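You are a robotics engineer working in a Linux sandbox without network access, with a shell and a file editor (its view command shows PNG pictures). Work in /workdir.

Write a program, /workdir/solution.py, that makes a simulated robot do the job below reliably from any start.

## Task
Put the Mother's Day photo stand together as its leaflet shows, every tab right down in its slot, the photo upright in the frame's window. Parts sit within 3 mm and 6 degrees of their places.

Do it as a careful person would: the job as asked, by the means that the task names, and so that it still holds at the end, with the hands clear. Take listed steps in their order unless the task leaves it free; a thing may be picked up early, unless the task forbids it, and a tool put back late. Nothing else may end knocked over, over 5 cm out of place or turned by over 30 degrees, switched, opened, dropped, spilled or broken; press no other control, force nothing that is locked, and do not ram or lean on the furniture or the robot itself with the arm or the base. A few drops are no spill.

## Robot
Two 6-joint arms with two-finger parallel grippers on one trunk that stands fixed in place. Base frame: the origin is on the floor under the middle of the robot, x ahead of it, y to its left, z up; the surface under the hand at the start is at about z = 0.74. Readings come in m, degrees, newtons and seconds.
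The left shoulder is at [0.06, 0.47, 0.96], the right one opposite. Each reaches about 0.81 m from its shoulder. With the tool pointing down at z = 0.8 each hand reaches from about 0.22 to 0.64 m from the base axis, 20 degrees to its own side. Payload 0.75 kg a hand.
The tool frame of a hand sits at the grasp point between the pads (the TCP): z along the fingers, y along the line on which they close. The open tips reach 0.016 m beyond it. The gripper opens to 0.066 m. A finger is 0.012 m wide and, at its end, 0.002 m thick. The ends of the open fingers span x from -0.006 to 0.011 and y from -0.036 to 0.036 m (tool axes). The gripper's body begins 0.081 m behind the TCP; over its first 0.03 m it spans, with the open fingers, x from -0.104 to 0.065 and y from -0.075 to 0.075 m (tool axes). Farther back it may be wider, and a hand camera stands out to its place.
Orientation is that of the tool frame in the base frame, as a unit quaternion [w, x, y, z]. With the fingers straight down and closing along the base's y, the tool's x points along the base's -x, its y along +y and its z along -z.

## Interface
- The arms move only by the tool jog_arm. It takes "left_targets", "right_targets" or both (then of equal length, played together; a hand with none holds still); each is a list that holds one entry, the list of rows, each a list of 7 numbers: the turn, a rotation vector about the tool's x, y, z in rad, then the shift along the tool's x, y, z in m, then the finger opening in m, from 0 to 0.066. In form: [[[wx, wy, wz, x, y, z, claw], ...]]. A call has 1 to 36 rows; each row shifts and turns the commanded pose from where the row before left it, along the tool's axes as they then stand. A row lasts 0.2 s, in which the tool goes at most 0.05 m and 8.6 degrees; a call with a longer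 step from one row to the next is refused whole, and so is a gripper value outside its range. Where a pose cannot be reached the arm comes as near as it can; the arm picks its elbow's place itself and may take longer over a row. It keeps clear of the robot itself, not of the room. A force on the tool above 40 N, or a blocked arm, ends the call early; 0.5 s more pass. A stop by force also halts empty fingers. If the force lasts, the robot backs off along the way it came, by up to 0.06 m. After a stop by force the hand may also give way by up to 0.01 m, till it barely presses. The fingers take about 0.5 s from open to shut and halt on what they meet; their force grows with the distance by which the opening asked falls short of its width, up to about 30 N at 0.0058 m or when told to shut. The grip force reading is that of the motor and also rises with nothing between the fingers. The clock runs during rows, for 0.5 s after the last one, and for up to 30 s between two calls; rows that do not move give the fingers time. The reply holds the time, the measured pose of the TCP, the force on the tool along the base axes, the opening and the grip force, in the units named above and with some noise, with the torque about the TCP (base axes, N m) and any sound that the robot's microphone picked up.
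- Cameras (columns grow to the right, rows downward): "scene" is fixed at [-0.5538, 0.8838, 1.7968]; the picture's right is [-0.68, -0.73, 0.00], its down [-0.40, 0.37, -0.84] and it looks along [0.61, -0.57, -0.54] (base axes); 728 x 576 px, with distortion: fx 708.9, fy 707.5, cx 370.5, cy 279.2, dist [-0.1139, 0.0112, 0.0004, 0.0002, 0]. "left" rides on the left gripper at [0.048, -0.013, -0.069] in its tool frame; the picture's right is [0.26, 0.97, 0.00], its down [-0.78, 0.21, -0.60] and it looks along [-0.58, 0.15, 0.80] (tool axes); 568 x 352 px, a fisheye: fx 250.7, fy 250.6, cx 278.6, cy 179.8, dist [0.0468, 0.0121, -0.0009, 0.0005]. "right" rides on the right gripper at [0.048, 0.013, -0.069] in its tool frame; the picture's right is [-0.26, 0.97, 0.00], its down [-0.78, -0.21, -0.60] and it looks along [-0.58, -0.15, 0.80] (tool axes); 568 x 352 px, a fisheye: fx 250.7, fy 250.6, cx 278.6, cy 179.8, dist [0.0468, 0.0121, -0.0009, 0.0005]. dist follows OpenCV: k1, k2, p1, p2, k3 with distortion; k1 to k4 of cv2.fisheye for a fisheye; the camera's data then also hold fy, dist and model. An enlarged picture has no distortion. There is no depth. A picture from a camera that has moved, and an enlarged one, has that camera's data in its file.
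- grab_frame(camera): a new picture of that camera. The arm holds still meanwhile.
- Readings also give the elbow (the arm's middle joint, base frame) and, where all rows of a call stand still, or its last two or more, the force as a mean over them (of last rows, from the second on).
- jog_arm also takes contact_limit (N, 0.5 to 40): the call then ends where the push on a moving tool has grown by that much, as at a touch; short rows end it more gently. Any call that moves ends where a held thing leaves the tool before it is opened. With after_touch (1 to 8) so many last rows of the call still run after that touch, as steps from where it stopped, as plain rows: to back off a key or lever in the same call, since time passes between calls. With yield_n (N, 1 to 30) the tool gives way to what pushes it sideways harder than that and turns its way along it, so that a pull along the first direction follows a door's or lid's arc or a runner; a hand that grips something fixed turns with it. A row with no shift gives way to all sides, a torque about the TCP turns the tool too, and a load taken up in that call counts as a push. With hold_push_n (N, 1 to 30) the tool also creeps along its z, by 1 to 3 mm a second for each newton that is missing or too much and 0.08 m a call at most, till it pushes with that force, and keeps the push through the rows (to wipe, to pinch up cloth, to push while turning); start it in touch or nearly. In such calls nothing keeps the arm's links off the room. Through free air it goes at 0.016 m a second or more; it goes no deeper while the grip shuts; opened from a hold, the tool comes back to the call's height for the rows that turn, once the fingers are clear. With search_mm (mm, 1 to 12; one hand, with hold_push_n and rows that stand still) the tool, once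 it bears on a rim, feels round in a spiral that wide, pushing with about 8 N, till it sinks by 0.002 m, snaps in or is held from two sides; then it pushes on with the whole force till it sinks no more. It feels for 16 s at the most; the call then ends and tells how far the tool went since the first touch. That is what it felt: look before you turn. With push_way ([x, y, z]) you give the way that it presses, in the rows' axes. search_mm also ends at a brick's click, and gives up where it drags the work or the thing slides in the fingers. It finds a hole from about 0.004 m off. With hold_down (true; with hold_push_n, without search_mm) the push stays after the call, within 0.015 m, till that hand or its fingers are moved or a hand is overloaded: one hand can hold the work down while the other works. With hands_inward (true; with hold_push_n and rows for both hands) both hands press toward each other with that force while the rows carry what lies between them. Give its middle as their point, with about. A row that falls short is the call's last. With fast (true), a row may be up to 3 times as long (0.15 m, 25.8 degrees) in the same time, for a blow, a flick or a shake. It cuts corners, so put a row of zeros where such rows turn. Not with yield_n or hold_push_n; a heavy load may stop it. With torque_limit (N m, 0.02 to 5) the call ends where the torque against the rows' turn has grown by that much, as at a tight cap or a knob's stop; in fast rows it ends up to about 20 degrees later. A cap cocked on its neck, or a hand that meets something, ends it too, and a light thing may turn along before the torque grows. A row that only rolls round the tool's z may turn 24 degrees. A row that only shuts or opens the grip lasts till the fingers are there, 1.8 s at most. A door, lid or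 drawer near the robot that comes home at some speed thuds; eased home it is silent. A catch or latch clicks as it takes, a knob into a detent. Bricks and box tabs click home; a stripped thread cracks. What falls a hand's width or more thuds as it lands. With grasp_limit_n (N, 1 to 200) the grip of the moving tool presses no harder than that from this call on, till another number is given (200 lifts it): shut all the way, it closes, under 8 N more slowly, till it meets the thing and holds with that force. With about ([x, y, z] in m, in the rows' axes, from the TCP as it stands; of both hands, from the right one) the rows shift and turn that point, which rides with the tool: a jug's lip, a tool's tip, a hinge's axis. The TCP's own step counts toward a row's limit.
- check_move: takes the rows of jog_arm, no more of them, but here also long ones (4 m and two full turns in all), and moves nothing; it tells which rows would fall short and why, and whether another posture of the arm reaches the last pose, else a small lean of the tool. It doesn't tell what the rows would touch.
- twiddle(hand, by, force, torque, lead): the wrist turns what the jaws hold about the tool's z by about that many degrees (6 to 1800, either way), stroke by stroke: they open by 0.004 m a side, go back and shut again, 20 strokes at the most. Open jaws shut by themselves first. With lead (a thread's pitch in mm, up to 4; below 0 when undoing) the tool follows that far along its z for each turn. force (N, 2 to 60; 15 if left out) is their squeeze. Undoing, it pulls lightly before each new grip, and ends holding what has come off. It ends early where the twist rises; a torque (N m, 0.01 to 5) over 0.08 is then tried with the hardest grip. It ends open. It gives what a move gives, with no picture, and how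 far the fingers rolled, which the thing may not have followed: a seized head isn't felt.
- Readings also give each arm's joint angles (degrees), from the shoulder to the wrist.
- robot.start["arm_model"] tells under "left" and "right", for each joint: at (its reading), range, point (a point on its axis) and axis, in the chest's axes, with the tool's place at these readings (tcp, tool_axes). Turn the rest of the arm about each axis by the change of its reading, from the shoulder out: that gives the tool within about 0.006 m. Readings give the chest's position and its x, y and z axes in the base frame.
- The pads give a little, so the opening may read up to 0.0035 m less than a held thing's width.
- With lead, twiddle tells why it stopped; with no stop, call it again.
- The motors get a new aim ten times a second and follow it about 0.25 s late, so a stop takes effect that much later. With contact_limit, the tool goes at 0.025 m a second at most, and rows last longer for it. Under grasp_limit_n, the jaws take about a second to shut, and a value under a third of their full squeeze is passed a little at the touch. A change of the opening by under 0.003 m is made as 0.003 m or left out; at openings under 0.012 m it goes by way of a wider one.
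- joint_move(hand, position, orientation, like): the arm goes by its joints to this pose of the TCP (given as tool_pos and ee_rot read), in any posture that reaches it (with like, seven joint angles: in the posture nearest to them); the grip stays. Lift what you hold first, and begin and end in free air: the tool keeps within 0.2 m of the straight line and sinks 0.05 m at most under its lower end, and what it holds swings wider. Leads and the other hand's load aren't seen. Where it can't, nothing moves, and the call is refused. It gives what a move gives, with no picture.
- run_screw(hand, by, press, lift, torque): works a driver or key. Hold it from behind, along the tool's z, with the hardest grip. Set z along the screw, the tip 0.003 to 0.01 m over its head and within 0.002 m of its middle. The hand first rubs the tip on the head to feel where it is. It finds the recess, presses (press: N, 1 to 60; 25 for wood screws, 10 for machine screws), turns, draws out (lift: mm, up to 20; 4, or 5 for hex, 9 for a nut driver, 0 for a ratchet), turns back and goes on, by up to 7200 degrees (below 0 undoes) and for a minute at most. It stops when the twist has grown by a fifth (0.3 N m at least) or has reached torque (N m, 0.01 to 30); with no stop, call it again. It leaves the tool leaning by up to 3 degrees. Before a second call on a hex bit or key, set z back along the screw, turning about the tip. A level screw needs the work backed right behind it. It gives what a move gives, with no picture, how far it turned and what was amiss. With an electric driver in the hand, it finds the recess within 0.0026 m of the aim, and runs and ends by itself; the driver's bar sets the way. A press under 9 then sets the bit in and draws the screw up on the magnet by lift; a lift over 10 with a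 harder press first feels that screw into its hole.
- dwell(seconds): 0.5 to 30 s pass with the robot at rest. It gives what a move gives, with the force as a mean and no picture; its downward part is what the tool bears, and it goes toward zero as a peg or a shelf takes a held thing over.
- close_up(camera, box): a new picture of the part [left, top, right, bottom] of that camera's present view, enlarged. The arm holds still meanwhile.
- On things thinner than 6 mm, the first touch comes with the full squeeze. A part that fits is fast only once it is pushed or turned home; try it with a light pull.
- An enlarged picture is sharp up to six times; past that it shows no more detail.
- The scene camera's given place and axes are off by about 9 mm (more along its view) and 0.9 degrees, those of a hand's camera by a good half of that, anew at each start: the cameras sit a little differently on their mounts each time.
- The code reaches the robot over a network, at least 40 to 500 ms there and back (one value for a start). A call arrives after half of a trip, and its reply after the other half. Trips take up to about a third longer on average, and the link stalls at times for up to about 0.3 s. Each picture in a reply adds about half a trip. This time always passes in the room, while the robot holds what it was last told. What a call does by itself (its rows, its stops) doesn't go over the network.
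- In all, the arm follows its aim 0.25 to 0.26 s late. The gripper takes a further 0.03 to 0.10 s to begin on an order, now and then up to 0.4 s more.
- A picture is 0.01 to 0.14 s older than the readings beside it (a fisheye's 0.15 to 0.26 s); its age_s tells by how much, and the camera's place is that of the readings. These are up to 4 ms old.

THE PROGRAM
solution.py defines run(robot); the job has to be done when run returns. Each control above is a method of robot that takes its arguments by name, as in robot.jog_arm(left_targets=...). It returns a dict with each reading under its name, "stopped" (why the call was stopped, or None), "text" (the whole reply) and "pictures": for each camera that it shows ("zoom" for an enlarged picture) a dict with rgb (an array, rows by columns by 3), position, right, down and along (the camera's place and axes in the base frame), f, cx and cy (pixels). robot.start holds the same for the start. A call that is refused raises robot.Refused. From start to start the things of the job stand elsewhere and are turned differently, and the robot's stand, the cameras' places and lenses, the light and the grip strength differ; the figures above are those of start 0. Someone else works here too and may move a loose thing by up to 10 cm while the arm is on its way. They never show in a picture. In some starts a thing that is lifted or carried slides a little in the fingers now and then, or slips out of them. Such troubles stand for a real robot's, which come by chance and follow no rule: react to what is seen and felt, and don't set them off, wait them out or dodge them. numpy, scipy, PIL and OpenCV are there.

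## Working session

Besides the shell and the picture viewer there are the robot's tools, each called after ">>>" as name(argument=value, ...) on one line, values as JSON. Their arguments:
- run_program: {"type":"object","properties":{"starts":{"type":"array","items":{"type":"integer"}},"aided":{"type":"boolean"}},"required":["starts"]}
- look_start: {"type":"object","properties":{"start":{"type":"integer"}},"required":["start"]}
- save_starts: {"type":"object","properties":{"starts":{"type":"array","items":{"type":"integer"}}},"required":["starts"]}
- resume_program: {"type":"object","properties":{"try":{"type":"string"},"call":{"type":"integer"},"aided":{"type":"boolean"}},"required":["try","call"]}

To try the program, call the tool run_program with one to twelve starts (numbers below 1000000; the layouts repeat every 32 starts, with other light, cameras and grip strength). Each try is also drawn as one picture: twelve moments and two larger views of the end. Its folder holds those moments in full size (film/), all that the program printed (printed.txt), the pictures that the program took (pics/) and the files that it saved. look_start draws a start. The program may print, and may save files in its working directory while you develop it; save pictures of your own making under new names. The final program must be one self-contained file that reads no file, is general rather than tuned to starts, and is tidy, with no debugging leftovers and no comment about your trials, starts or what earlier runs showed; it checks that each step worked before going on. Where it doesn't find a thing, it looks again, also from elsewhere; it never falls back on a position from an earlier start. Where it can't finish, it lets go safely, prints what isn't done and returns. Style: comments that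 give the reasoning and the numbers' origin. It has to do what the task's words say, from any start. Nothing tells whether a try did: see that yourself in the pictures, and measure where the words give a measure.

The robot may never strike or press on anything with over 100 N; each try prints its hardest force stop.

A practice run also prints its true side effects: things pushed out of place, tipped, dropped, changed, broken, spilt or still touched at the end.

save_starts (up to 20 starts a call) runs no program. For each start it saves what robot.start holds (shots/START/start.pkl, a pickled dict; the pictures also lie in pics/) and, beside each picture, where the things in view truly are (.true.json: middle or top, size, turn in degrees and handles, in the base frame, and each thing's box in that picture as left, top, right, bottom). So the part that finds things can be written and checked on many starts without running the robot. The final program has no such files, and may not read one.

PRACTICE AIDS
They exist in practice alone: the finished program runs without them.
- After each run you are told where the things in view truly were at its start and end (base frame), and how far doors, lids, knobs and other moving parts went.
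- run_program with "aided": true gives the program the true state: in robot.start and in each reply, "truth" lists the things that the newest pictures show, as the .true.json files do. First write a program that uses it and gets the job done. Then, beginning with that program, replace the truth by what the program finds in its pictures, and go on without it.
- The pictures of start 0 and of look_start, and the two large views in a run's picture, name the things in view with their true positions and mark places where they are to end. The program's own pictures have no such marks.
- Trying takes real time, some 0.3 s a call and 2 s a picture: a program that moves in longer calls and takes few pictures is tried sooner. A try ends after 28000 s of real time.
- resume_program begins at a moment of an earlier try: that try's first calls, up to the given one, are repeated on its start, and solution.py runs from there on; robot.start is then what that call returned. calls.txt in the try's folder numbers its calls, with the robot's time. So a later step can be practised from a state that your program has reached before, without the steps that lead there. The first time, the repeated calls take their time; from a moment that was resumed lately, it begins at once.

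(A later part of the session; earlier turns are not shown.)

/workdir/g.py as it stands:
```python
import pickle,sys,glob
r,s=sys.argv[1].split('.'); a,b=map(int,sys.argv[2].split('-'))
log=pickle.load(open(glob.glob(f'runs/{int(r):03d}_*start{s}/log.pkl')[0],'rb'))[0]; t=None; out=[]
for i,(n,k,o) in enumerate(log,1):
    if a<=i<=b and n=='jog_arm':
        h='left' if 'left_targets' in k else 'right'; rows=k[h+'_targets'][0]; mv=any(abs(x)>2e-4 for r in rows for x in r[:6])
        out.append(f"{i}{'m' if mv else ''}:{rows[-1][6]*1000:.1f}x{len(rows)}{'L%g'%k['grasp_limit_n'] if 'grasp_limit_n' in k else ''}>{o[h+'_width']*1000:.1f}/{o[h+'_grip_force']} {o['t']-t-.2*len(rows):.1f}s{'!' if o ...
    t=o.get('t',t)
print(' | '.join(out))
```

```bash
cd /workdir && cat src/p3_vision.py
```

```text
# ---------------------------------------------------------------- vision

def tone(rgb):
    """Brightness and two hue ratios as logarithms, so that exposure and colour cast only add to them."""
    red, green, blue = np.moveaxis(np.log(np.asarray(rgb, np.float32) + 10), -1, 0)
    return np.stack([(red + green + blue) / 3, red - green, blue - green], -1)


TONES = tone(list(COLOURS.values()))


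def mismatch(tones, paint):
    """How unlike the paint the tones are, as a sum of squared deviations. Shade changes brightness much
    and hue little."""
    slack = 0.045 + 0.13 * np.abs(TONES[paint]) + 0.04 * (TONES[paint][..., :1] < 4.3)
    slack[..., 0] = 0.6
    return (((tones - TONES[paint]) / slack) ** 2).sum(-1)


class Picture:
    """An image with its lens."""

    def __init__(self, data):
        self.rgb = np.asarray(data['rgb'], np.float32)
        self.focal = np.array([data['f'], data.get('fy', data['f'])])
        self.centre = np.array([data['cx'], data['cy']])
        self.size = np.array(self.rgb.shape[1::-1])
        self.model = data.get('model')
        self.tint = np.zeros(3, np.float32)
        # The lens as a table from the angle off the axis to the radius in the image.
        self.angles = np.linspace(0, 1.5 if self.model != 'radial' else 0.9, 3000)
        self.radii = self.angles if self.model == 'fisheye' else np.tan(self.angles)
        if self.model:
            terms = data['dist'][:4 if self.model == 'fisheye' else 2]
            self.radii = self.radii * np.polyval([*terms[::-1], 1], self.radii ** 2)

    def project(self, points):
        off = norm(points[..., :2]) + 1e-12
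        radius = np.interp(np.arctan2(off, points[..., 2]), self.angles, self.radii, right=50)
        return points[..., :2] * (radius / off)[..., None] * self.focal + self.centre

    def rays(self, pixels):
        flat = (pixels - self.centre) / self.focal
        angle = np.interp(norm(flat), self.radii, self.angles)[..., None]
        return np.concatenate([unit(flat) * np.sin(angle), np.cos(angle)], -1)

    def shows(self, pixels, border=3):
        inside = ((pixels > border) & (pixels < self.size - 1 - border)).all(-1)
        if self.model == 'fisheye':  # black outside a circle of about 280 px
            inside &= norm(pixels - self.centre) < 278 - border
        return inside

    def box_round(self, points):
        """The square for a close-up of the points, or None if they don't show. A sixth of the width is the
        smallest that still adds detail."""
        pixels = self.project(points)
        pixels = pixels[self.shows(pixels)]
        if not len(pixels):
            return None
        half = np.clip(np.ptp(pixels, axis=0).max() / 2 + 8, self.size[0] / 12, 110)
        middle = ((pixels.min(0) + pixels.max(0)) / 2).clip(half, self.size - half)
        return [int(value) for value in (*(middle - half), *(middle + half))]

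    def sample(self, pixels):
        return cv2.remap(self.rgb, pixels.astype(np.float32), None, cv2.INTER_CUBIC,
                         borderMode=cv2.BORDER_REPLICATE).clip(0, 255)

    def grid(self, step):
        return np.stack(np.meshgrid(*[np.arange(step // 2, n, step) for n in self.size]), -1).astype(float)


class View:
    """Pictures from one camera pose, and the robot's own parts as they stood then."""

    def __init__(self, pictures, at, robot_parts=()):
        self.pictures, self.pose, self.robot_parts = pictures, at, list(robot_parts)

    def moved(self, by):
        return View(self.pictures, by @ self.pose,
                    [Body(body.name, body.shape, by @ body.pose) for body in self.robot_parts])

    def cast(self, picture, pixels, bodies):
        return cast(list(bodies) + self.robot_parts, self.pose[:3, 3],
                    picture.rays(pixels.reshape(-1, 2)) @ self.pose[:3, :3].T)

    def balance(self, bodies):
        """Takes each picture's exposure and colour cast from the large, known surfaces."""
        for picture in self.pictures:
            pixels = picture.grid(16)
            paint = self.cast(picture, pixels, bodies)[1]
            known = np.isin(paint, [PAINT['mat'], PAINT['table']]) & picture.shows(pixels).ravel()
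            if known.sum() > 30:
                picture.tint = np.median((tone(picture.sample(pixels)).reshape(-1, 3) - TONES[paint])[known], 0)
            else:
                picture.tint = self.pictures[0].tint


class Edges:
    """The edge points of some bodies that a picture should show, and how well the picture matches each of
    them at every offset across its edge."""

    def __init__(self, view, picture, targets, others, reach, spacing):
        self.view, self.picture, self.reach = view, picture, reach
        self.points, self.along, self.owner = self.outline(targets)
        self.keep(picture.shows(self.pixels()), 'points', 'along', 'owner')
        self.start = self.pixels()
        ahead = picture.project(apply(inv(view.pose), self.points + self.along * 1e-4))
        self.across = unit(ahead - self.start)[:, ::-1] * (1, -1)
        self.paints = np.zeros((len(self.points), 2), int)
        self.score = np.zeros((len(self.points), 2 * reach + 1))
        self.offset = self.score.copy()
        if len(self.points):
            self.thin_out(spacing)
            self.keep_visible(list(targets) + [body for body in others if body not in targets])
        if len(self.points):
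            self.match()

    def keep(self, which, *names):
        for name in names or ('points', 'along', 'owner', 'start', 'across', 'paints', 'score', 'offset'):
            setattr(self, name, getattr(self, name)[which])

    def pixels(self, moved=np.eye(4)):
        return self.picture.project(apply(inv(self.view.pose) @ moved, self.points))

    def outline(self, targets):
        """Silhouette edges, and creases that face the camera."""
        points, along, owner = [], [], []
        for index, body in enumerate(targets):
            at, way, one, two = body.shape.marks.transpose(1, 0, 2)
            sight = apply(inv(body.pose), self.view.pose[:3, 3]) - at
            front = (one * sight).sum(1) > 0, (two * sight).sum(1) > 0
            shown = (front[0] != front[1]) | (front[0] & ((one * two).sum(1) < 0.6))
            points.append(apply(body.pose, at[shown]))
            along.append(way[shown] @ body.pose[:3, :3].T)
            owner += [index] * shown.sum()
        return np.vstack(points), np.vstack(along), np.array(owner, int)

    def thin_out(self, spacing):
        """One point for each stretch of an edge; edges that coincide in the picture count once."""
        steep = np.abs(self.across[:, 0]) > 0.707
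        far = norm(self.points - self.view.pose[:3, 3])
        line = (np.cross(self.points, self.along) * np.sign(self.along @ (3.1, 1.7, 1))[:, None] / (0.5 * MM))
        cells = np.c_[np.where(steep, self.start[:, 1], self.start[:, 0]) // spacing, line.round(), steep]
        order = np.argsort(far)
        self.keep(order[np.unique(cells[order], axis=0, return_index=True)[1]])

    def keep_visible(self, bodies):
        """Looks just past each point on both sides: an edge shows where the two sides differ, nothing hides
        the point, and no other edge runs so close that the two blur into one."""
        steps = np.array([-2.5, -0.6, 0.6, 2.5])[:, None, None]
        depth, paint, normal, _ = (found.reshape(4, len(self.points), *found.shape[1:]) for found in
                                   self.view.cast(self.picture, self.start + steps * self.across, bodies))
        far = norm(self.points - self.view.pose[:3, 3])
        slack = 0.7 * MM + 3 * far / self.picture.focal[0]
        bent = (normal[:-1] * normal[1:]).sum(-1) < 0.6
        differ = (paint[1] != paint[2]) | bent[1]
        exposed = (depth[1:3].min(0) > far - 3 * slack) & (np.abs(depth[1:3] - far).min(0) < slack)
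        alone = (paint[0] == paint[1]) & (paint[2] == paint[3])
        self.paints = paint[1:3].T
        self.keep(differ & exposed & alone)

    def profiles(self):
        """The colours along a line across each edge, averaged over a few pixels along the edge."""
        offsets = np.arange(-self.reach - 3, self.reach + 4)
        line = self.start[:, None] + offsets[:, None] * self.across[:, None]
        ahead = self.across[:, None, ::-1] * (1, -1)
        rgb = np.mean([self.picture.sample(line + step * ahead) for step in (-2, -1, 0, 1, 2)], 0)
        return rgb, self.picture.shows(line[:, 3:-3], 2)

    def match(self):
        rgb, shown = self.profiles()
        slope = norm(rgb[:, 3:-1] - rgb[:, 1:-3])
        contrast = norm(rgb[:, 4:-2] - rgb[:, 2:-4]) / (norm(rgb[:, 3:-3]) + 60)
        tones = tone((rgb[:, 1:] + rgb[:, :-1]) / 2) - self.picture.tint
        score = shown * contrast ** 2 / (contrast ** 2 + 0.05 ** 2)
        for side, paint in zip((tones[:, :-5], tones[:, 5:]), self.paints.T[..., None]):
            score *= np.where(paint > 0, 1 / (1 + (mismatch(side, paint) / 10) ** 2), 0.8)
        # Only the slope's peaks count; a parabola places them between the pixels.
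        before, here, after = slope[:, :-2], slope[:, 1:-1], slope[:, 2:]
        self.score = score * ((here > before) & (here >= after))
        between = (after - before) / (2 * np.maximum(2 * here - before - after, 1e-9))
        self.offset = np.arange(-self.reach, self.reach + 1) + between.clip(-0.5, 0.5)

    def shifts(self, moved):
        return ((self.pixels(moved) - self.start) * self.across).sum(1)

    def slopes(self, frame, step):
        """How far each point has gone across its edge after a step in the frame, and the derivative of that."""
        moves = [frame @ motion(step + nudge) @ inv(frame) for nudge in np.r_[np.zeros((1, 6)), np.eye(6) * 1e-5]]
        shifts = np.array([self.shifts(moved) for moved in moves])
        return shifts[0], (shifts[1:] - shifts[0]).T / 1e-5


class Fit:
    """Finds the rigid motion of some bodies that lays their edges on those in the views.

    The motion is sought as a step in `frame` with the covariance `prior`. Afterwards `moved` is that motion
    in the board's frame, `info` the inverse covariance that the pictures alone give the step, and `share`
    the part of the expected edge points that was found."""

    def __init__(self, views, targets, others, frame, prior, spacing=7):
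        self.views, self.targets, self.others, self.frame = views, targets, others, frame
        self.spacing, self.prior = spacing, prior
        self.step, self.info = np.zeros(6), np.zeros((6, 6))
        self.share, self.count, self.found = 0.0, 0, 0.0
        for doubt, widths in ((1, (3, 2, 1.2)), (0, (1.5, 1, 0.7, 0.7))):
            self.gather(doubt)
            if self.count < 8:
                break
            if doubt:
                self.search()
            for width in widths:
                self.refine(width)

    @property
    def moved(self):
        return self.frame @ motion(self.step) @ inv(self.frame)

    def gather(self, doubt):
        """Collects the edges at the present step, looking as far to their sides as the prior asks."""
        self.origin = self.step.copy()
        targets = [Body(body.name, body.shape, self.moved @ body.pose) for body in self.targets]
        others = [body for body in self.others if body not in self.targets]
        sigma = np.sqrt(np.diag(self.prior))
        self.edges = []
        for view in self.views:
            nearest = min(self.targets, key=lambda body: norm(body.pose[:3, 3] - view.pose[:3, 3]))
            far = max(norm(nearest.pose[:3, 3] - view.pose[:3, 3]), 0.08)
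            lever = min(norm(apply(nearest.pose, nearest.shape.corners) - self.frame[:3, 3]).max() / far, 1)
            angle = 2.5 * np.hypot(sigma[:3].max() * lever, sigma[3:].max() / min(far, 0.2))
            for picture in view.pictures:
                reach = int(min(4 + doubt * angle * picture.focal[0], 70))
                self.edges.append(Edges(view, picture, targets, others, reach, self.spacing))
        self.edges = [edges for edges in self.edges if len(edges.points)]
        self.count = sum(len(edges.points) for edges in self.edges)

    def slopes(self, edges):
        """The edges were gathered at the step `origin`; this is how they lie at the present one."""
        return edges.slopes(self.frame @ motion(self.origin), step_of(inv(motion(self.origin)) @ motion(self.step)))

    def search(self):
        """Draws steps from the prior, keeps those that match best and draws again round them, ever closer.
        This gets past neighbouring edges, at which a mere descent would stop."""
        random = np.random.default_rng(0)
        stride = self.count // 350 + 1
        slopes = [self.slopes(edges)[1][::stride] for edges in self.edges]
        root = np.linalg.cholesky(self.prior)
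        sway = np.vstack(slopes) @ root
        strength, axes = np.linalg.eigh(sway.T @ sway / len(sway))
        draws = random.normal(size=(2500, 6))
        draws[0] = 0
        for width in np.geomspace(max(np.sqrt(strength.sum()) / 3.5, 1.5), 1.2, 7):
            total = 0
            for edges, slope in zip(self.edges, slopes):
                gaps = np.subtract.outer(*[np.arange(edges.score.shape[1])] * 2)
                near = np.exp(-gaps ** 2 * 2 / width ** 2)
                table = np.pad((edges.score[::stride] ** 4 @ near) ** 0.25, ((0, 0), (1, 1)))
                index = (draws @ (slope @ root).T + edges.reach + 1.5).clip(0, table.shape[1] - 1).astype(int)
                total = total + table[np.arange(len(slope)), index].sum(1)
            best = draws[np.argsort((draws ** 2).sum(1) * 0.004 - total / len(sway))[:30]]
            scatter = np.minimum(0.5 * width / np.sqrt(strength + 1e-9), 0.5)
            draws = np.r_[best, best.repeat(25, 0) + random.normal(size=(750, 6)) * scatter @ axes.T]
        self.step = root @ best[0]

    def refine(self, width):
        """One Gauss-Newton step toward the nearest good edge of each point."""
        info, pull, self.found = np.zeros((6, 6)), np.zeros(6), 0.0
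        for edges in self.edges:
            shifts, slope = self.slopes(edges)
            misses = edges.offset - shifts[:, None]
            scale = max(edges.picture.focal[0] / 500, 1)  # the shapes are no finer in a close-up
            weights = edges.score / (1 + (misses / (width * scale)) ** 2) ** 2
            pick = np.arange(len(shifts)), weights.argmax(1)
            edges.miss, edges.weight = misses[pick], weights[pick]
            edges.hit = (np.abs(edges.miss) < 1.2 * scale) & (edges.score[pick] > 0.15)
            # Neighbouring points err alike, so each counts as good to a pixel only.
            info += slope.T * edges.weight @ slope / scale ** 2
            pull += slope.T @ (edges.weight * edges.miss) / scale ** 2
            self.found += edges.hit.sum()
        stiffness = np.linalg.inv(self.prior)
        self.step = self.step + np.linalg.solve(info + stiffness, pull - stiffness @ self.step)
        self.info, self.share = info, self.found / self.count


class Evidence:
    """For each pixel of a picture, how much better each paint explains it than the known bodies do."""

    def __init__(self, view, picture, bodies):
        self.view, self.picture, self.maps = view, picture, {}
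        pixels = picture.grid(4)
        depth, paint = (found.reshape(pixels.shape[:2]) for found in view.cast(picture, pixels, bodies)[:2])
        self.depth = np.where(picture.shows(pixels), depth, 0)
        self.tones = tone(cv2.GaussianBlur(picture.rgb, None, 0.6)) - picture.tint
        self.known = np.full(self.tones.shape[:2], 99, np.float32)
        for index in np.unique(paint):  # near a border, the paint of either side will do
            near = cv2.resize(cv2.dilate(np.uint8(paint == index), np.ones((3, 3))), tuple(picture.size)) > 0
            self.known[near] = np.minimum(self.known[near], mismatch(self.tones[near], index) if index else -1)

    def odds(self, paint):
        """Logarithmic, and bounded both ways, so that no few pixels decide."""
        if paint not in self.maps:
            likely = np.exp(-mismatch(self.tones, paint) / 2) + 0.02
            self.maps[paint] = np.log(likely / (np.exp(-self.known / 2) + 0.02)) * (self.known >= 0) * bool(paint)
        return self.maps[paint]

    def score(self, shape, poses):
        """The mean odds over the shape's skin, for each of its poses."""
        points, normals, paints = (column[::len(column) // 130 + 1] for column in shape.skin)
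        seen = inv(self.view.pose) @ poses
        turns = seen[:, :3, :3].transpose(0, 2, 1)
        points = points @ turns + seen[:, None, :3, 3]
        far = norm(points)
        column, row = (self.picture.project(points) + 0.5).clip(0, self.picture.size - 4).astype(int).transpose(2, 0, 1)
        weight = -((normals @ turns * points).sum(-1) / far).clip(None, 0)
        weight *= far < self.depth[row // 4, column // 4] * 1.03
        return sum((self.odds(paint)[row[:, paints == paint], column[:, paints == paint]]
                    * weight[:, paints == paint]).sum(1) for paint in set(paints)) * 4 / len(paints)


def lattice(xs, ys, z, yaws):
    """Level poses at all pairings of these places (mm) and turns (degrees)."""
    turns = np.array([pose(rot(Z * yaw * DEG)) for yaw in yaws])
    return (np.array([spot(x, y, z) for x in xs for y in ys])[:, None] @ turns).reshape(-1, 4, 4)


def level_spread(degrees, mm):
    """The covariance of a step for something that stays flat on the table."""
    return spread(np.array([0.01, 0.01, degrees]), np.array([mm, mm, 0.01]))


def climb(score, poses, about, doubt):
    """Keeps the best of some poses, scatters new ones round them by turns about a point, and so on, ever closer."""
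    random = np.random.default_rng(0)
    for shrink in np.geomspace(1, 0.15, 8):
        best = poses[np.argsort(-score(poses))[:12]]
        steps = random.normal(size=(len(best) * 25, 6)) * np.sqrt(np.diag(doubt)) * shrink
        poses = np.r_[best, best.repeat(25, 0) @ shift(about) @ motions(steps) @ shift(-about)]
    return poses[score(poses).argmax()]


def find_board(view, parts):
    """The scene camera's view as it stands in the board's frame, or None. The board is found by its colours
    first, and then by its edges."""
    bodies = BOARD + [part for part in parts if part.known]
    poses = lattice(range(320, 650, 15), range(-255, 260, 15), 0, range(-24, 25, 6))
    for _ in range(3):  # each round knows the colour cast better
        evidence = Evidence(view, view.pictures[0], [Body('table', ROOM[0].shape, shift(X * 0.5))])
        guess = poses[sum(evidence.score(body.shape, poses @ body.pose) for body in bodies
                          if body.name in ('base', 'mat', 'frame')).argmax()]
        seen = view.moved(inv(guess))
        seen.balance(bodies + ROOM)
        fit = Fit([seen], bodies, ROOM, spot(0, 0, MAT_TOP), spread(np.array([1, 1, 3]), 12), spacing=4)
        if fit.share > 0.6:
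            return seen.moved(inv(fit.moved))
    return None


def lock_on(view, bodies, doubt):
    """Roughly places a view whose pose is in too much doubt to go by edges: it lays the patches of colour that the
    bodies should show on those in the picture."""
    picture = view.pictures[0]
    pixels = picture.grid(4)
    depth, paint, _, owner = view.cast(picture, pixels, bodies)
    free = picture.shows(pixels) & (owner < len(bodies)).reshape(pixels.shape[:2])
    tones = tone(picture.sample(pixels)) - picture.tint
    liking = np.array([1 / (1 + mismatch(tones, index) / 3) for index in range(len(TONES))])
    liking = (liking - 0.4) * free
    chosen = np.concatenate([some[::len(some) // 150 + 1] for some in
                             (np.flatnonzero(paint == index) for index in range(1, len(TONES)))])
    points = picture.rays(pixels.reshape(-1, 2)[chosen]) * depth[chosen, None]

    def score(poses):
        seen = picture.project(points @ poses[:, :3, :3].transpose(0, 2, 1) + poses[:, None, :3, 3])
        column, row = (seen.clip(0, picture.size - 1) // 4).astype(int).transpose(2, 0, 1)
        return liking[paint[chosen], row, column].sum(1) / (free[row, column].sum(1) + 50)

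    guesses = motions(np.random.default_rng(0).multivariate_normal(np.zeros(6), doubt, 2000))
    best = climb(score, guesses, np.median(points, 0), spread(2, 7))
    return view.moved(view.pose @ inv(best) @ inv(view.pose))


def buried(points):
    """How far the points lie under the mat's or the table's top."""
    over_mat = ((points > MAT.low + 3 * MM) & (points < MAT.high - 3 * MM))[..., :2].all(-1)
    return (np.where(over_mat, MAT_TOP, TABLE_TOP) * MM - points[..., 2]).clip(0)


def at_rest(kind, at):
    """The pose, lifted out of the table. A round part gets the spin that has one of its grips level."""
    level = unit(np.cross(Z, at[:3, 2]) + Y * 1e-6)
    turn = np.c_[np.cross(level, at[:3, 2]), level, at[:3, 2]] if kind.round else at[:3, :3]
    return pose(turn, at[:3, 3] + Z * buried(apply(at, kind.shape.corners)).max())


def sightings(kind, evidence, bodies, places):
    """Poses in which a part of this kind shows, each with a merit. Its main colour is sought over the places
    first; where that shows, the whole part is turned and shifted till its colours and then its edges fit."""
    points, _, paints = kind.shape.skin
    main = max(kind.shape.solids, key=lambda solid: solid.volume).paint
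    heart = points[paints == main].mean(0)
    blob = Shape(slab(0, 0, 12, 12, (2, 14), list(COLOURS)[main]), pitch=4)
    warmth = np.array([seen.score(blob, places) for seen in evidence])
    total, found = warmth.sum(0), []
    # It may lie as it does on a level top, or lean on something in any way.
    choices = (np.array([pose(rot(Z * yaw * DEG) @ rest[:3, :3]) for rest in kind.rests for yaw in range(0, 360, 4)]),
               motions(np.c_[Rotation.random(500, random_state=0).as_rotvec(), np.zeros((500, 3))]))
    for _ in range(6):
        index = total.argmax()
        if total[index] <= 0:
            break
        place = places[index, :3, 3] + Z * 0.011
        total[norm(places[:, :2, 3] - place[:2]) < 0.025] = 0
        best = [evidence[i] for i in np.argsort([norm(seen.view.pose[:3, 3] - place) for seen in evidence])
                if warmth[i, index]][:7]

        def score(poses):
            corners = kind.shape.corners[::3] @ poses[:, :3, :3].transpose(0, 2, 1) + poses[:, None, :3, 3]
            return (sum(seen.score(kind.shape, poses) for seen in best) / (len(best) + 1)
                    - (buried(corners).max(1) / 0.015) ** 2)

        for turns in choices:
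            at = shift(place) @ turns[0] @ shift(-heart)
            for doubt in spread(15, 6), spread(8, 3):  # a thin stem tells the turn only once the place is right
                at = climb(score, np.r_[[at], shift(apply(at, heart)) @ turns @ shift(-heart)], heart, doubt)
            for doubt in spread(6, 2), spread(3, 1):
                fit = Fit([seen.view for seen in best], [Body('part', kind.shape, at)], bodies, at @ shift(heart),
                          doubt, 3)
                at = fit.moved @ at
            if buried(apply(at, kind.shape.corners)).max() < 4 * MM:
                found.append(((fit.found / (fit.count + 20) - 0.45) * max(score(at[None])[0] + 0.3, 0),
                              at_rest(kind, at)))
            note('  sighting', list(COLOURS)[main], apply(at, kind.middle) / MM, len(best), fit.share, fit.count, score(at[None])[0])  #D
    return found


def find_leaflet(views, bodies):
    """The leaflet as an obstacle. It is sought all along the strip behind the mat; if its edges aren't found,
    it is taken to fill all of that."""
    fits = [Fit(views, [Body('leaflet', LEAFLET, at)], bodies, at, level_spread(5, 18), spacing=5)
            for at in lattice([185], range(-125, 126, 50), TABLE_TOP, (-6, 6))]
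    fit = max(fits, key=lambda fit: fit.share)
    places = [fit.moved @ fit.frame] if fit.share > 0.6 else [spot(135, y, TABLE_TOP) for y in (-120, 120)]
    return [Body('leaflet', LEAFLET, at) for at in places]
```

```bash
cd /workdir && cat > src/e6.py <<'EOF'
import numpy as np, pickle
def run(robot):
    out = []; t = [0]
    def go(asks, mv=0, **k):
        rows = [[0, 0, 0, mv * (-1) ** i, 0, 0, a / 1000] for i, a in enumerate(asks)]
        r = robot.jog_arm(left_targets=[rows], **k); dt = r['t'] - t[0]; t[0] = r['t']
        return f"{r['left_width']*1000:.1f}/{r['left_grip_force']:g}({dt - .2 * len(asks):.1f})" + ('!' if r['stopped'] else '')
    def dw():
        r = robot.dwell(seconds=1); t[0] = r['t']; return f"d{r['left_width']*1000:.1f}"
    for n in (1, 2, 4):
        for d in (0.5, 1, 1.4, 1.8, 2.5, 3.3, 4, 5, 7):
            go([32]); a = go([22.4]); b = dw()
            out.append(f"A n{n} d{d} ask{22.4-d:.1f}: {a} {b} > {go([22.4-d]*n)} {dw()} same {go([22.4-d])} same4 {go([22.4-d]*4)} mv {go([22.4-d]*4, .004)}")
    for s in (.25, .5, 1, 2):
        for e in (18, 17, 16):
            go([32]); a = go([24])
            out.append(f"R s{s} e{e}: {a} > {go(list(np.arange(24, e - .01, -s)[1:]) + [e])} {dw()} mv {go([e]*4, .004)}")
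    for d in (1, 2, 3.3, 5, 7):
        go([32]); a = go([22.4])
        out.append(f"M d{d} ask{22.4-d:.1f}: {a} > {go([22.4-d]*4, .001)} {dw()} mv {go([22.4-d]*4, .004)}")
    for n in (1, 4):
        for d in (1, 2, 3.3, 5, 7):
            go([32], grasp_limit_n=200); a = go([22.4])
            out.append(f"L n{n} d{d} ask{22.4-d:.1f}: {a} > {go([22.4-d]*n, grasp_limit_n=2)} {dw()} mv {go([22.4-d]*4, .004)}")
    open('out.txt', 'w').write('\n'.join(out) + '\n')
EOF
cp src/e6.py solution.py; python3 g.py 24.0 1-140 | tr '|' '\n' | tail -n 45 | tr '\n' '|'
```

```text
Traceback (most recent call last):
  File "/workdir/g.py", line 7, in <module>
    out.append(f"{i}{'m' if mv else ''}:{rows[-1][6]*1000:.1f}x{len(rows)}{'L%g'%k['grasp_limit_n'] if 'grasp_limit_n' in k else ''}>{o[h+'_width']*1000:.1f}/{o[h+'_grip_force']} {o['t']-t-.2*len(rows):.1f}s{'!' if o['stopped'] else ''}")
                                                                                                                                                                                    ~~~~~~^~
TypeError: unsupported operand type(s) for -: 'float' and 'NoneType'
```

>>> run_program(starts=[0,3], aided=true)

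```text
start 0: the program ran to its end; ended at 503 s after 351 calls; force stops 0; side effects: none; picture: runs/027_start0/film.png
truly, at the start (base frame, m): pocket frame middle [0.587, 0.259, 0.831], turned -90.0 degrees; mounted photo middle [0.504, 0.259, 0.81], turned -90.0 degrees; heart crest middle [0.417, 0.259, 0.779], turned -90.0 degrees; sloping strut middle [0.571, -0.341, 0.799], turned -90.0 degrees; navy dress form middle [0.587, -0.241, 0.84], turned -90.0 degrees; little sun hat middle [0.399, -0.004, 0.757], turned -91.0 degrees; letter m middle [0.497, -0.206, 0.772], turned -90.0 degrees; letter o middle [0.497, -0.336, 0.773], turned -90.0 degrees; letter m middle [0.497, -0.271, 0.772], turned -90.0 degrees; matchbox planter middle [0.342, -0.16, 0.763], turned 150.0 degrees; short paper rose middle [0.538, -0.162, 0.758], turned 113.0 degrees; short paper rose middle [0.363, -0.051, 0.758], turned 59.0 degrees; tall paper rose middle [0.376, -0.331, 0.755], turned -25.0 degrees; photo stand project board middle [0.462, -0.006, 0.753], turned -90.0 degrees; slotted base middle [0.502, -0.006, 0.759], turned -90.0 degrees
truly, at the end (base frame, m): pocket frame middle [0.587, 0.259, 0.831], turned -90.0 degrees; mounted photo middle [0.504, 0.259, 0.81], turned -90.0 degrees; heart crest middle [0.417, 0.259, 0.779], turned -90.0 degrees; sloping strut middle [0.571, -0.341, 0.799], turned -90.0 degrees; navy dress form middle [0.587, -0.241, 0.84], turned -90.0 degrees; little sun hat middle [0.399, -0.004, 0.757], turned -91.0 degrees; letter m middle [0.497, -0.206, 0.772], turned -90.0 degrees; letter o middle [0.497, -0.336, 0.773], turned -90.0 degrees; letter m middle [0.497, -0.271, 0.772], turned -90.0 degrees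; matchbox planter middle [0.342, -0.16, 0.763], turned 150.0 degrees; short paper rose middle [0.538, -0.162, 0.758], turned 113.0 degrees; short paper rose middle [0.363, -0.051, 0.758], turned 59.0 degrees; tall paper rose middle [0.376, -0.331, 0.755], turned -25.0 degrees; photo stand project board middle [0.462, -0.006, 0.753], turned -90.0 degrees; slotted base middle [0.502, -0.006, 0.759], turned -90.0 degrees

start 3: the program ran to its end; ended at 567 s after 351 calls; force stops 0; side effects: none; picture: runs/027_start3/film.png
truly, at the start (base frame, m): pocket frame middle [0.587, 0.259, 0.831], turned -90.0 degrees; mounted photo middle [0.504, 0.259, 0.81], turned -90.0 degrees; heart crest middle [0.417, 0.259, 0.779], turned -90.0 degrees; sloping strut middle [0.571, -0.341, 0.799], turned -90.0 degrees; navy dress form middle [0.587, -0.241, 0.84], turned -90.0 degrees; little sun hat middle [0.284, 0.183, 0.755], turned -175.0 degrees; letter m middle [0.497, -0.206, 0.772], turned -90.0 degrees; letter o middle [0.497, -0.336, 0.773], turned -90.0 degrees; letter m middle [0.497, -0.271, 0.772], turned -90.0 degrees; matchbox planter middle [0.343, -0.412, 0.752], turned -172.0 degrees; short paper rose middle [0.307, -0.031, 0.758], turned -4.0 degrees; short paper rose middle [0.368, -0.299, 0.758], turned -8.0 degrees; tall paper rose middle [0.466, -0.199, 0.755], turned -175.0 degrees; photo stand project board middle [0.462, -0.006, 0.753], turned -90.0 degrees; slotted base middle [0.502, -0.006, 0.759], turned -90.0 degrees
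truly, at the end (base frame, m): pocket frame middle [0.587, 0.259, 0.831], turned -90.0 degrees; mounted photo middle [0.504, 0.259, 0.81], turned -90.0 degrees; heart crest middle [0.417, 0.259, 0.779], turned -90.0 degrees; sloping strut middle [0.571, -0.341, 0.799], turned -90.0 degrees; navy dress form middle [0.587, -0.241, 0.84], turned -90.0 degrees; little sun hat middle [0.284, 0.183, 0.755], turned -175.0 degrees; letter m middle [0.497, -0.206, 0.772], turned -90.0 degrees; letter o middle [0.497, -0.336, 0.773], turned -90.0 degrees; letter m middle [0.497, -0.271, 0.772], turned -90.0 degrees; matchbox planter middle [0.343, -0.412, 0.752], turned -172.0 degrees; short paper rose middle [0.307, -0.031, 0.758], turned -4.0 degrees; short paper rose middle [0.368, -0.299, 0.758], turned -8.0 degrees; tall paper rose middle [0.466, -0.199, 0.755], turned -175.0 degrees; photo stand project board middle [0.462, -0.006, 0.753], turned -90.0 degrees; slotted base middle [0.502, -0.006, 0.759], turned -90.0 degrees
```

```bash
cd /workdir && sed 's/\/0(/(/g' runs/027_start0/out.txt; echo; sed 's/\/0(/(/g;s/([0-9.]*)//g' runs/027_start3/out.txt | head -40
```

```text
A n1 d0.5 ask21.9: 22.1/0.1(0.9) d22.1 > 22.1(0.8) d22.1 same 22.1(0.8) same4 22.1/0.1(0.6) mv 22.1/0.1(0.8)
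A n1 d1 ask21.4: 22.1/0.1(1.0) d22.1 > 22.1/0.1(0.7) d22.1 same 22.1/0.1(0.7) same4 22.1(0.7) mv 22.1/0.1(0.7)
A n1 d1.4 ask21.0: 22.1(0.9) d22.1 > 22.1/0.1(0.7) d22.1 same 22.1(0.6) same4 22.1(0.8) mv 22.1/0.2(0.6)
A n1 d1.8 ask20.6: 22.1(0.9) d22.1 > 22.1(0.7) d22.1 same 22.1/0.1(0.7) same4 22.1/0.1(0.7) mv 22.1/0.1(0.8)
A n1 d2.5 ask19.9: 22.1(0.8) d22.1 > 18.9/0.1(1.2) d18.9 same 18.9(0.7) same4 18.9/0.1(0.7) mv 18.9/0.2(0.7)
A n1 d3.3 ask19.1: 22.1/0.1(0.9) d22.1 > 18.9(0.7) d18.9 same 18.9/0.2(0.7) same4 18.9(0.7) mv 18.9(0.7)
A n1 d4 ask18.4: 22.1/0.1(0.9) d22.1 > 17.9(1.3) d17.9 same 17.9/0.1(0.7) same4 17.9(0.7) mv 17.9/0.2(0.8)
A n1 d5 ask17.4: 22.1/0.1(0.7) d22.1 > 17.0/0.1(0.9) d17.0 same 17.0/0.2(0.7) same4 17.0/0.1(0.7) mv 17.0/0.1(0.7)
A n1 d7 ask15.4: 22.1/0.2(0.9) d22.1 > 15.0(0.9) d15.0 same 15.0/0.2(0.7) same4 15.0(0.7) mv 15.0/0.1(0.7)
A n2 d0.5 ask21.9: 22.1(0.9) d22.1 > 22.1/0.1(0.7) d22.1 same 22.1/0.2(0.7) same4 22.1/0.1(0.8) mv 22.1(0.7)
A n2 d1 ask21.4: 22.1/0.1(1.0) d22.1 > 22.1/0.1(0.8) d22.1 same 22.1/0.2(0.7) same4 22.1/0.2(0.7) mv 22.1/0.1(0.7)
A n2 d1.4 ask21.0: 22.1/0.2(0.9) d22.1 > 22.1/0.1(0.8) d22.1 same 22.1(0.7) same4 22.1(0.7) mv 22.1(0.7)
A n2 d1.8 ask20.6: 22.1/0.1(1.0) d22.1 > 22.1/0.1(0.7) d22.1 same 22.1(0.7) same4 22.1(0.7) mv 22.1(0.8)
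A n2 d2.5 ask19.9: 22.1/0.1(0.9) d22.1 > 18.9(0.8) d18.9 same 18.9/0.1(0.7) same4 18.9(0.7) mv 18.9(0.7)
A n2 d3.3 ask19.1: 22.1(0.9) d22.1 > 18.9(0.7) d18.9 same 18.9/0.1(0.7) same4 18.9(0.7) mv 18.9/0.1(0.7)
A n2 d4 ask18.4: 22.1/0.1(0.9) d22.1 > 17.9/0.1(0.7) d17.9 same 17.9/0.1(0.6) same4 17.9/0.1(0.8) mv 17.9/0.1(0.7)
A n2 d5 ask17.4: 22.1(0.9) d22.1 > 17.0(0.7) d17.0 same 17.0(0.7) same4 17.0/0.2(0.7) mv 17.0/0.1(0.8)
A n2 d7 ask15.4: 22.1/0.2(0.9) d22.1 > 15.0/0.1(0.9) d15.0 same 15.0/0.1(0.7) same4 15.0/0.1(0.7) mv 15.0(0.7)
A n4 d0.5 ask21.9: 22.1/0.2(0.9) d22.1 > 22.1/0.1(0.7) d22.1 same 22.1/0.1(0.8) same4 22.1/0.1(0.7) mv 22.1/0.1(0.7)
A n4 d1 ask21.4: 22.1(1.3) d22.1 > 22.1/0.1(0.8) d22.1 same 22.1(0.6) same4 22.1(0.8) mv 22.1(0.7)
A n4 d1.4 ask21.0: 22.1/0.1(0.9) d22.1 > 22.1/0.1(0.7) d22.1 same 22.1/0.1(0.7) same4 22.1/0.2(0.7) mv 22.1/0.1(0.7)
A n4 d1.8 ask20.6: 22.1/0.1(0.8) d22.1 > 22.1(0.7) d22.1 same 22.1(0.7) same4 22.1(0.7) mv 22.1/0.1(0.8)
A n4 d2.5 ask19.9: 22.1/0.1(1.0) d22.1 > 18.9/0.1(0.7) d18.9 same 18.9/0.1(0.7) same4 18.9/0.1(0.7) mv 18.9/0.1(0.8)
A n4 d3.3 ask19.1: 22.1(0.9) d22.1 > 18.9/0.1(0.8) d18.9 same 18.9/0.1(0.7) same4 18.9/0.1(0.7) mv 18.9/0.1(0.7)
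A n4 d4 ask18.4: 22.1/0.1(0.9) d22.1 > 17.9(0.7) d17.9 same 17.9/0.1(0.7) same4 17.9/0.1(0.8) mv 17.9/0.1(0.6)
A n4 d5 ask17.4: 22.1(0.9) d22.1 > 17.0/0.1(0.9) d17.0 same 17.0/0.1(0.7) same4 17.0/0.1(0.7) mv 17.0/0.1(0.7)
A n4 d7 ask15.4: 22.1/0.1(0.9) d22.1 > 15.0(0.9) d15.0 same 15.0/0.1(0.7) same4 15.0/0.1(0.7) mv 15.0(0.7)
R s0.25 e18: 24.0/0.1(0.9) > 17.9(0.8) d17.9 mv 17.9/0.1(0.7)
R s0.25 e17: 24.0(0.7) > 17.9(0.7) d17.9 mv 17.9/0.1(0.7)
R s0.25 e16: 24.0(1.0) > 15.0/0.1(0.6) d15.0 mv 15.0/0.1(0.7)
R s0.5 e18: 24.0/0.1(1.1) > 17.9(0.7) d17.9 mv 17.9(0.7)
R s0.5 e17: 24.0/0.1(1.0) > 17.9(0.7) d17.9 mv 17.9/0.1(0.7)
R s0.5 e16: 24.0/0.1(0.9) > 15.0(0.7) d15.0 mv 15.0(0.7)
R s1 e18: 24.0(0.7) > 17.9/0.1(0.7) d17.9 mv 17.9(0.7)
R s1 e17: 24.0/0.1(0.9) > 17.9/0.1(0.7) d17.9 mv 17.9/0.1(0.7)
R s1 e16: 24.0/0.1(0.9) > 15.0/0.1(0.8) d15.0 mv 15.0/0.1(0.7)
R s2 e18: 24.0/0.1(0.9) > 17.9(0.8) d17.9 mv 17.9/0.1(0.8)
R s2 e17: 24.0/0.1(0.9) > 17.9/0.1(0.7) d17.9 mv 17.9/0.1(0.7)
R s2 e16: 24.0/0.1(0.7) > 15.0(1.3) d15.0 mv 15.0(0.7)
M d1 ask21.4: 22.1/0.1(0.9) > 22.1/0.2(0.7) d22.1 mv 22.1(0.7)
M d2 ask20.4: 22.1(0.9) > 22.1/0.1(0.7) d22.1 mv 22.1/0.1(0.7)
M d3.3 ask19.1: 22.1(0.7) > 18.9/0.1(0.7) d18.9 mv 18.9/0.1(0.8)
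M d5 ask17.4: 22.1(0.7) > 17.0/0.1(0.7) d17.0 mv 17.0/0.1(0.7)
M d7 ask15.4: 22.1(0.9) > 15.0/0.2(0.8) d15.0 mv 15.0(0.7)
L n1 d1 ask21.4: 22.1(0.7) > 22.1/0.1(0.7) d22.1 mv 22.1/0.1(0.7)
L n1 d2 ask20.4: 22.1(0.7) > 21.1/0.1(1.2) d21.1 mv 21.1/0.1(0.7)
L n1 d3.3 ask19.1: 22.1/0.1(1.0) > 17.9(1.2) d17.9 mv 17.9(0.7)
L n1 d5 ask17.4: 22.1/0.1(1.0) > 17.9/0.1(0.7) d17.9 mv 17.9/0.1(0.7)
L n1 d7 ask15.4: 22.1(0.9) > 15.0(0.9) d15.0 mv 15.0/0.1(0.7)
L n4 d1 ask21.4: 22.1(0.9) > 22.1(0.7) d22.1 mv 22.1(0.7)
L n4 d2 ask20.4: 22.1/0.1(0.9) > 21.1(1.2) d21.1 mv 21.1/0.1(0.7)
L n4 d3.3 ask19.1: 22.1(0.9) > 17.9/0.1(0.8) d17.9 mv 17.9/0.1(0.7)
L n4 d5 ask17.4: 22.1/0.1(0.7) > 16.0/0.1(0.7) d16.0 mv 16.0/0.1(0.7)
L n4 d7 ask15.4: 22.1(0.9) > 15.0(1.0) d15.0 mv 15.0(0.7)

A n1 d0.5 ask21.9: 22.0 d22.0 > 22.0/0.1 d22.0 same 22.0 same4 22.0/0.1 mv 22.0
A n1 d1 ask21.4: 22.0/0.1 d22.0 > 22.0/0.1 d22.0 same 22.0/0.1 same4 22.0 mv 22.0/0.1
A n1 d1.4 ask21.0: 22.0/0.1 d22.0 > 22.0 d22.0 same 22.0 same4 22.0 mv 22.0/0.1
A n1 d1.8 ask20.6: 22.0/0.1 d22.0 > 22.0 d22.0 same 22.0/0.1 same4 22.0 mv 22.0
A n1 d2.5 ask19.9: 22.0/0.2 d22.0 > 19.0 d19.0 same 19.0/0.1 same4 19.0 mv 19.0/0.1
A n1 d3.3 ask19.1: 22.0 d22.0 > 19.0/0.1 d19.0 same 19.0 same4 19.0/0.1 mv 19.0/0.1
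A n1 d4 ask18.4: 22.0 d22.0 > 18.1/0.1 d18.1 same 18.1/0.1 same4 18.1/0.1 mv 18.1/0.1
A n1 d5 ask17.4: 22.0/0.1 d22.0 > 16.9 d16.9 same 16.9 same4 16.9 mv 16.9/0.2
A n1 d7 ask15.4: 22.0/0.1 d22.0 > 15.0 d15.0 same 15.0/0.1 same4 15.0 mv 15.0/0.1
A n2 d0.5 ask21.9: 22.0/0.1 d22.0 > 22.0/0.1 d22.0 same 22.0/0.1 same4 22.0/0.1 mv 22.0
A n2 d1 ask21.4: 22.0 d22.0 > 22.0/0.1 d22.0 same 22.0/0.1 same4 22.0 mv 22.0
A n2 d1.4 ask21.0: 22.0 d22.0 > 22.0 d22.0 same 22.0 same4 22.0 mv 22.0/0.1
A n2 d1.8 ask20.6: 22.0/0.1 d22.0 > 22.0/0.1 d22.0 same 22.0/0.1 same4 22.0/0.1 mv 22.0
A n2 d2.5 ask19.9: 22.0 d22.0 > 19.0 d19.0 same 19.0/0.1 same4 19.0/0.1 mv 19.0
A n2 d3.3 ask19.1: 22.0 d22.0 > 19.0/0.2 d19.0 same 19.0/0.1 same4 19.0/0.1 mv 19.0/0.1
A n2 d4 ask18.4: 22.0 d22.0 > 18.1 d18.1 same 18.1/0.1 same4 18.1 mv 18.1
A n2 d5 ask17.4: 22.0 d22.0 > 16.9/0.1 d16.9 same 16.9/0.1 same4 16.9/0.1 mv 16.9/0.1
A n2 d7 ask15.4: 22.0 d22.0 > 15.0 d15.0 same 15.0/0.1 same4 15.0 mv 15.0/0.1
A n4 d0.5 ask21.9: 22.0 d22.0 > 22.0 d22.0 same 22.0 same4 22.0/0.1 mv 22.0/0.1
A n4 d1 ask21.4: 22.0 d22.0 > 22.0/0.1 d22.0 same 22.0 same4 22.0/0.1 mv 22.0/0.1
A n4 d1.4 ask21.0: 22.0/0.2 d22.0 > 22.0/0.1 d22.0 same 22.0 same4 22.0/0.1 mv 22.0/0.1
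A n4 d1.8 ask20.6: 22.0/0.1 d22.0 > 22.0/0.1 d22.0 same 22.0 same4 22.0/0.1 mv 22.0
A n4 d2.5 ask19.9: 22.0/0.2 d22.0 > 19.0/0.2 d19.0 same 19.0/0.1 same4 19.0/0.1 mv 19.0
A n4 d3.3 ask19.1: 22.0 d22.0 > 19.0 d19.0 same 19.0 same4 19.0/0.1 mv 19.0/0.1
A n4 d4 ask18.4: 22.0/0.1 d22.0 > 18.1 d18.1 same 18.1/0.1 same4 18.1 mv 18.1/0.3
A n4 d5 ask17.4: 22.0 d22.0 > 16.9 d16.9 same 16.9/0.1 same4 16.9 mv 16.9/0.1
A n4 d7 ask15.4: 22.0/0.1 d22.0 > 15.0 d15.0 same 15.0/0.1 same4 15.0/0.1 mv 15.0/0.1
R s0.25 e18: 23.9/0.1 > 18.1/0.1 d18.1 mv 18.1/0.1
R s0.25 e17: 23.9 > 18.1/0.1 d18.1 mv 18.1
R s0.25 e16: 23.9 > 15.0 d15.0 mv 15.0/0.1
R s0.5 e18: 23.9/0.1 > 18.1 d18.1 mv 18.1
R s0.5 e17: 23.9 > 18.1 d18.1 mv 18.1
R s0.5 e16: 23.9 > 15.0/0.1 d15.0 mv 15.0/0.1
R s1 e18: 23.9 > 18.1 d18.1 mv 18.1/0.1
R s1 e17: 23.9/0.1 > 18.1 d18.1 mv 18.1/0.1
R s1 e16: 23.9 > 15.0 d15.0 mv 15.0/0.1
R s2 e18: 23.9/0.1 > 18.1 d18.1 mv 18.1
R s2 e17: 23.9/0.1 > 18.1/0.1 d18.1 mv 18.1/0.1
R s2 e16: 23.9 > 15.0/0.1 d15.0 mv 15.0/0.1
M d1 ask21.4: 22.0 > 22.0 d22.0 mv 22.0
```

```bash
cd /workdir
sed -i 's/t=None; out/t=0; out/' g.py; cat > g2.py <<'EOF'
import pickle,sys,glob,collections
C=collections.defaultdict(list)
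for d in sorted(glob.glob('runs/02[1246]_*'))+sorted(glob.glob('runs/019_*'))+sorted(glob.glob('runs/020_*')):
    log=pickle.load(open(d+'/log.pkl','rb'))[0]; w={'left':66,'right':66}; lim={'left':200,'right':200}
    for i,(n,k,o) in enumerate(log,1):
        if n=='jog_arm':
            h='left' if 'left_targets' in k else 'right'; rows=k[h+'_targets'][0]; mv=any(abs(x)>2e-4 for r in rows for x in r[:6])
            lim[h]=k.get('grasp_limit_n',lim[h]); a=rows[-1][6]*1000; W=o[h+'_width']*1000
            if 12<a<19.6 and W<22.5 and lim[h]==200 and len({r[6] for r in rows})==1 and (w[h]>21 ) and abs(a-16)>.01:
                C[(round(a),min(round(w[h]),26),len(rows),mv)].append(f"{W:.1f}/{o[h+'_grip_force']:g}{'!' if o['stopped'] else ''}")
            w[h]=W
for k in sorted(C):
    v=C[k]; cnt=collections.Counter(round(float(x.split('/')[0])*2)/2 for x in v)
    print(k,len(v),dict(sorted(cnt.items())),' '.join(v[::len(v)//14+1]))
EOF
python3 g2.py
```

```text
(13, 23, 4, False) 1 {13.0: 1} 12.8/0.1
(13, 26, 4, False) 7 {12.5: 1, 13.0: 5, 13.5: 1} 13.6/0.1 13.2/0.1 12.6/0.2 12.9/0 12.8/0 12.8/0.1 13.2/0.1
(14, 22, 4, False) 1 {15.0: 1} 14.8/2
(14, 23, 4, False) 3 {14.0: 1, 14.5: 2} 14.4/0.6! 14.2/0.1! 14.6/3.1
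(14, 24, 4, False) 1 {14.0: 1} 14.2/0.1!
(14, 25, 4, False) 5 {12.5: 1, 13.5: 2, 14.0: 2} 12.4/2 13.7/0! 13.7/0! 13.9/0.9 14.0/4!
(14, 26, 4, False) 2 {14.0: 1, 14.5: 1} 14.0/0.5! 14.6/2.9
(15, 23, 4, False) 6 {15.5: 6} 15.4/0.1 15.4/0.1 15.4/0.1 15.4/0 15.4/0.1 15.3/0.1
(17, 25, 4, False) 1 {17.5: 1} 17.4/0
(17, 26, 4, False) 1 {17.0: 1} 17.1/0.1
(18, 21, 2, False) 6 {17.0: 2, 18.0: 1, 18.5: 3} 17.2/1.4! 17.2/2! 18.0/0! 18.4/0.1 18.4/0.1 18.3/0
(18, 21, 3, False) 14 {18.5: 14} 18.6/0.4! 18.6/0.3 18.6/1 18.3/0 18.7/1! 18.6/0.6! 18.6/0.7!
(18, 22, 3, False) 45 {16.5: 1, 17.0: 2, 17.5: 4, 18.0: 2, 18.5: 19, 19.0: 16, 19.5: 1} 18.6/0.3 18.6/0.2 18.3/0.1! 18.2/0.4! 19.0/0 19.0/0.1 18.9/0.1 18.9/0.1 18.6/0.5 17.1/1.2 18.0/2.1 18.6/0.7
(18, 23, 3, False) 1 {17.5: 1} 17.7/1.5!
(18, 23, 4, False) 9 {16.5: 1, 17.0: 2, 17.5: 4, 18.0: 1, 19.0: 1} 17.9/0.6 17.7/1.3! 17.7/1.7! 17.7/1! 17.2/2.1! 17.7/1.4! 17.2/2.4! 18.9/0! 16.7/0.9
(18, 25, 4, False) 16 {16.5: 3, 17.0: 2, 17.5: 9, 18.0: 1, 18.5: 1} 16.3/2.4! 16.6/1.7! 17.6/1.2! 18.5/0.1! 17.4/0.5 17.6/0.1 17.6/0.6 17.7/1.1!
(18, 26, 4, False) 47 {15.5: 2, 16.0: 1, 16.5: 2, 17.0: 7, 17.5: 14, 18.0: 7, 18.5: 14} 17.0/1.7! 18.3/0.2 18.6/0.2 17.3/2.1! 18.7/0 15.9/2.6! 17.9/0.4 17.5/0.8! 16.8/1.1! 17.4/0 15.7/1.2 18.0/0.4
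(19, 21, 3, False) 2 {18.5: 2} 18.5/0.4 18.5/0.2
(19, 21, 4, False) 8 {18.0: 1, 18.5: 7} 18.4/0.9 18.4/0.1 18.4/0 18.2/0 18.4/0 18.4/0.3 18.6/0.6 18.6/0.3
(19, 22, 2, False) 7 {18.0: 1, 18.5: 2, 19.0: 4} 19.0/0.8 19.2/0 19.2/0 18.0/1.4 18.6/0.1 19.2/0.1 18.6/0
(19, 22, 3, False) 73 {17.0: 3, 17.5: 14, 18.0: 1, 18.5: 14, 19.0: 34, 19.5: 7} 18.9/0.1 19.2/0.1 18.6/1.1 17.4/1.8 17.7/0.8 18.7/0.1 17.5/1.1 19.0/0.2 18.6/0.7! 17.1/0.9 19.4/0.1 18.8/0.5 19.4/0.1
(19, 22, 4, False) 623 {17.5: 6, 18.0: 2, 18.5: 9, 19.0: 130, 19.5: 461, 20.0: 5, 20.5: 10} 19.2/0.5 19.3/0.1 19.3/0 19.6/0.1 19.6/0.1 19.6/0 19.6/0.1 18.8/0 18.6/0.4 18.9/0.2 19.5/0.1 19.5/0.2 19.5/0 19.2/0.1
(19, 23, 3, False) 38 {17.5: 27, 18.0: 3, 18.5: 3, 19.5: 1, 20.5: 4} 17.9/1.7 17.6/2 17.9/1.4 17.4/1.5 17.4/1.3 20.3/0 17.7/1.2 17.4/0.9 18.7/0 17.7/1.1 20.3/0.2 18.6/1.1! 17.7/1.6
(19, 23, 4, False) 279 {17.5: 4, 19.0: 190, 19.5: 8, 20.0: 50, 20.5: 27} 20.5/0 18.8/0.1 18.8/0.1 18.8/0 19.8/0.1 18.9/0.1 19.8/0 19.8/0.1 19.5/0 18.9/0.2 20.4/0.1 18.9/0 18.9/0.1 18.9/0.2
(19, 24, 3, False) 7 {17.5: 5, 20.5: 2} 17.7/1.4 17.7/0.5 20.3/0.1 17.4/1.1 20.6/0 17.4/1.4 17.4/1.4
(19, 24, 4, False) 10 {17.5: 1, 19.0: 1, 19.5: 2, 20.5: 6} 17.6/1.5 19.3/0 20.5/0 20.5/0 20.5/0.1 20.5/0.1 20.5/0.1 20.5/0.1 19.6/0 19.2/0.1
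```

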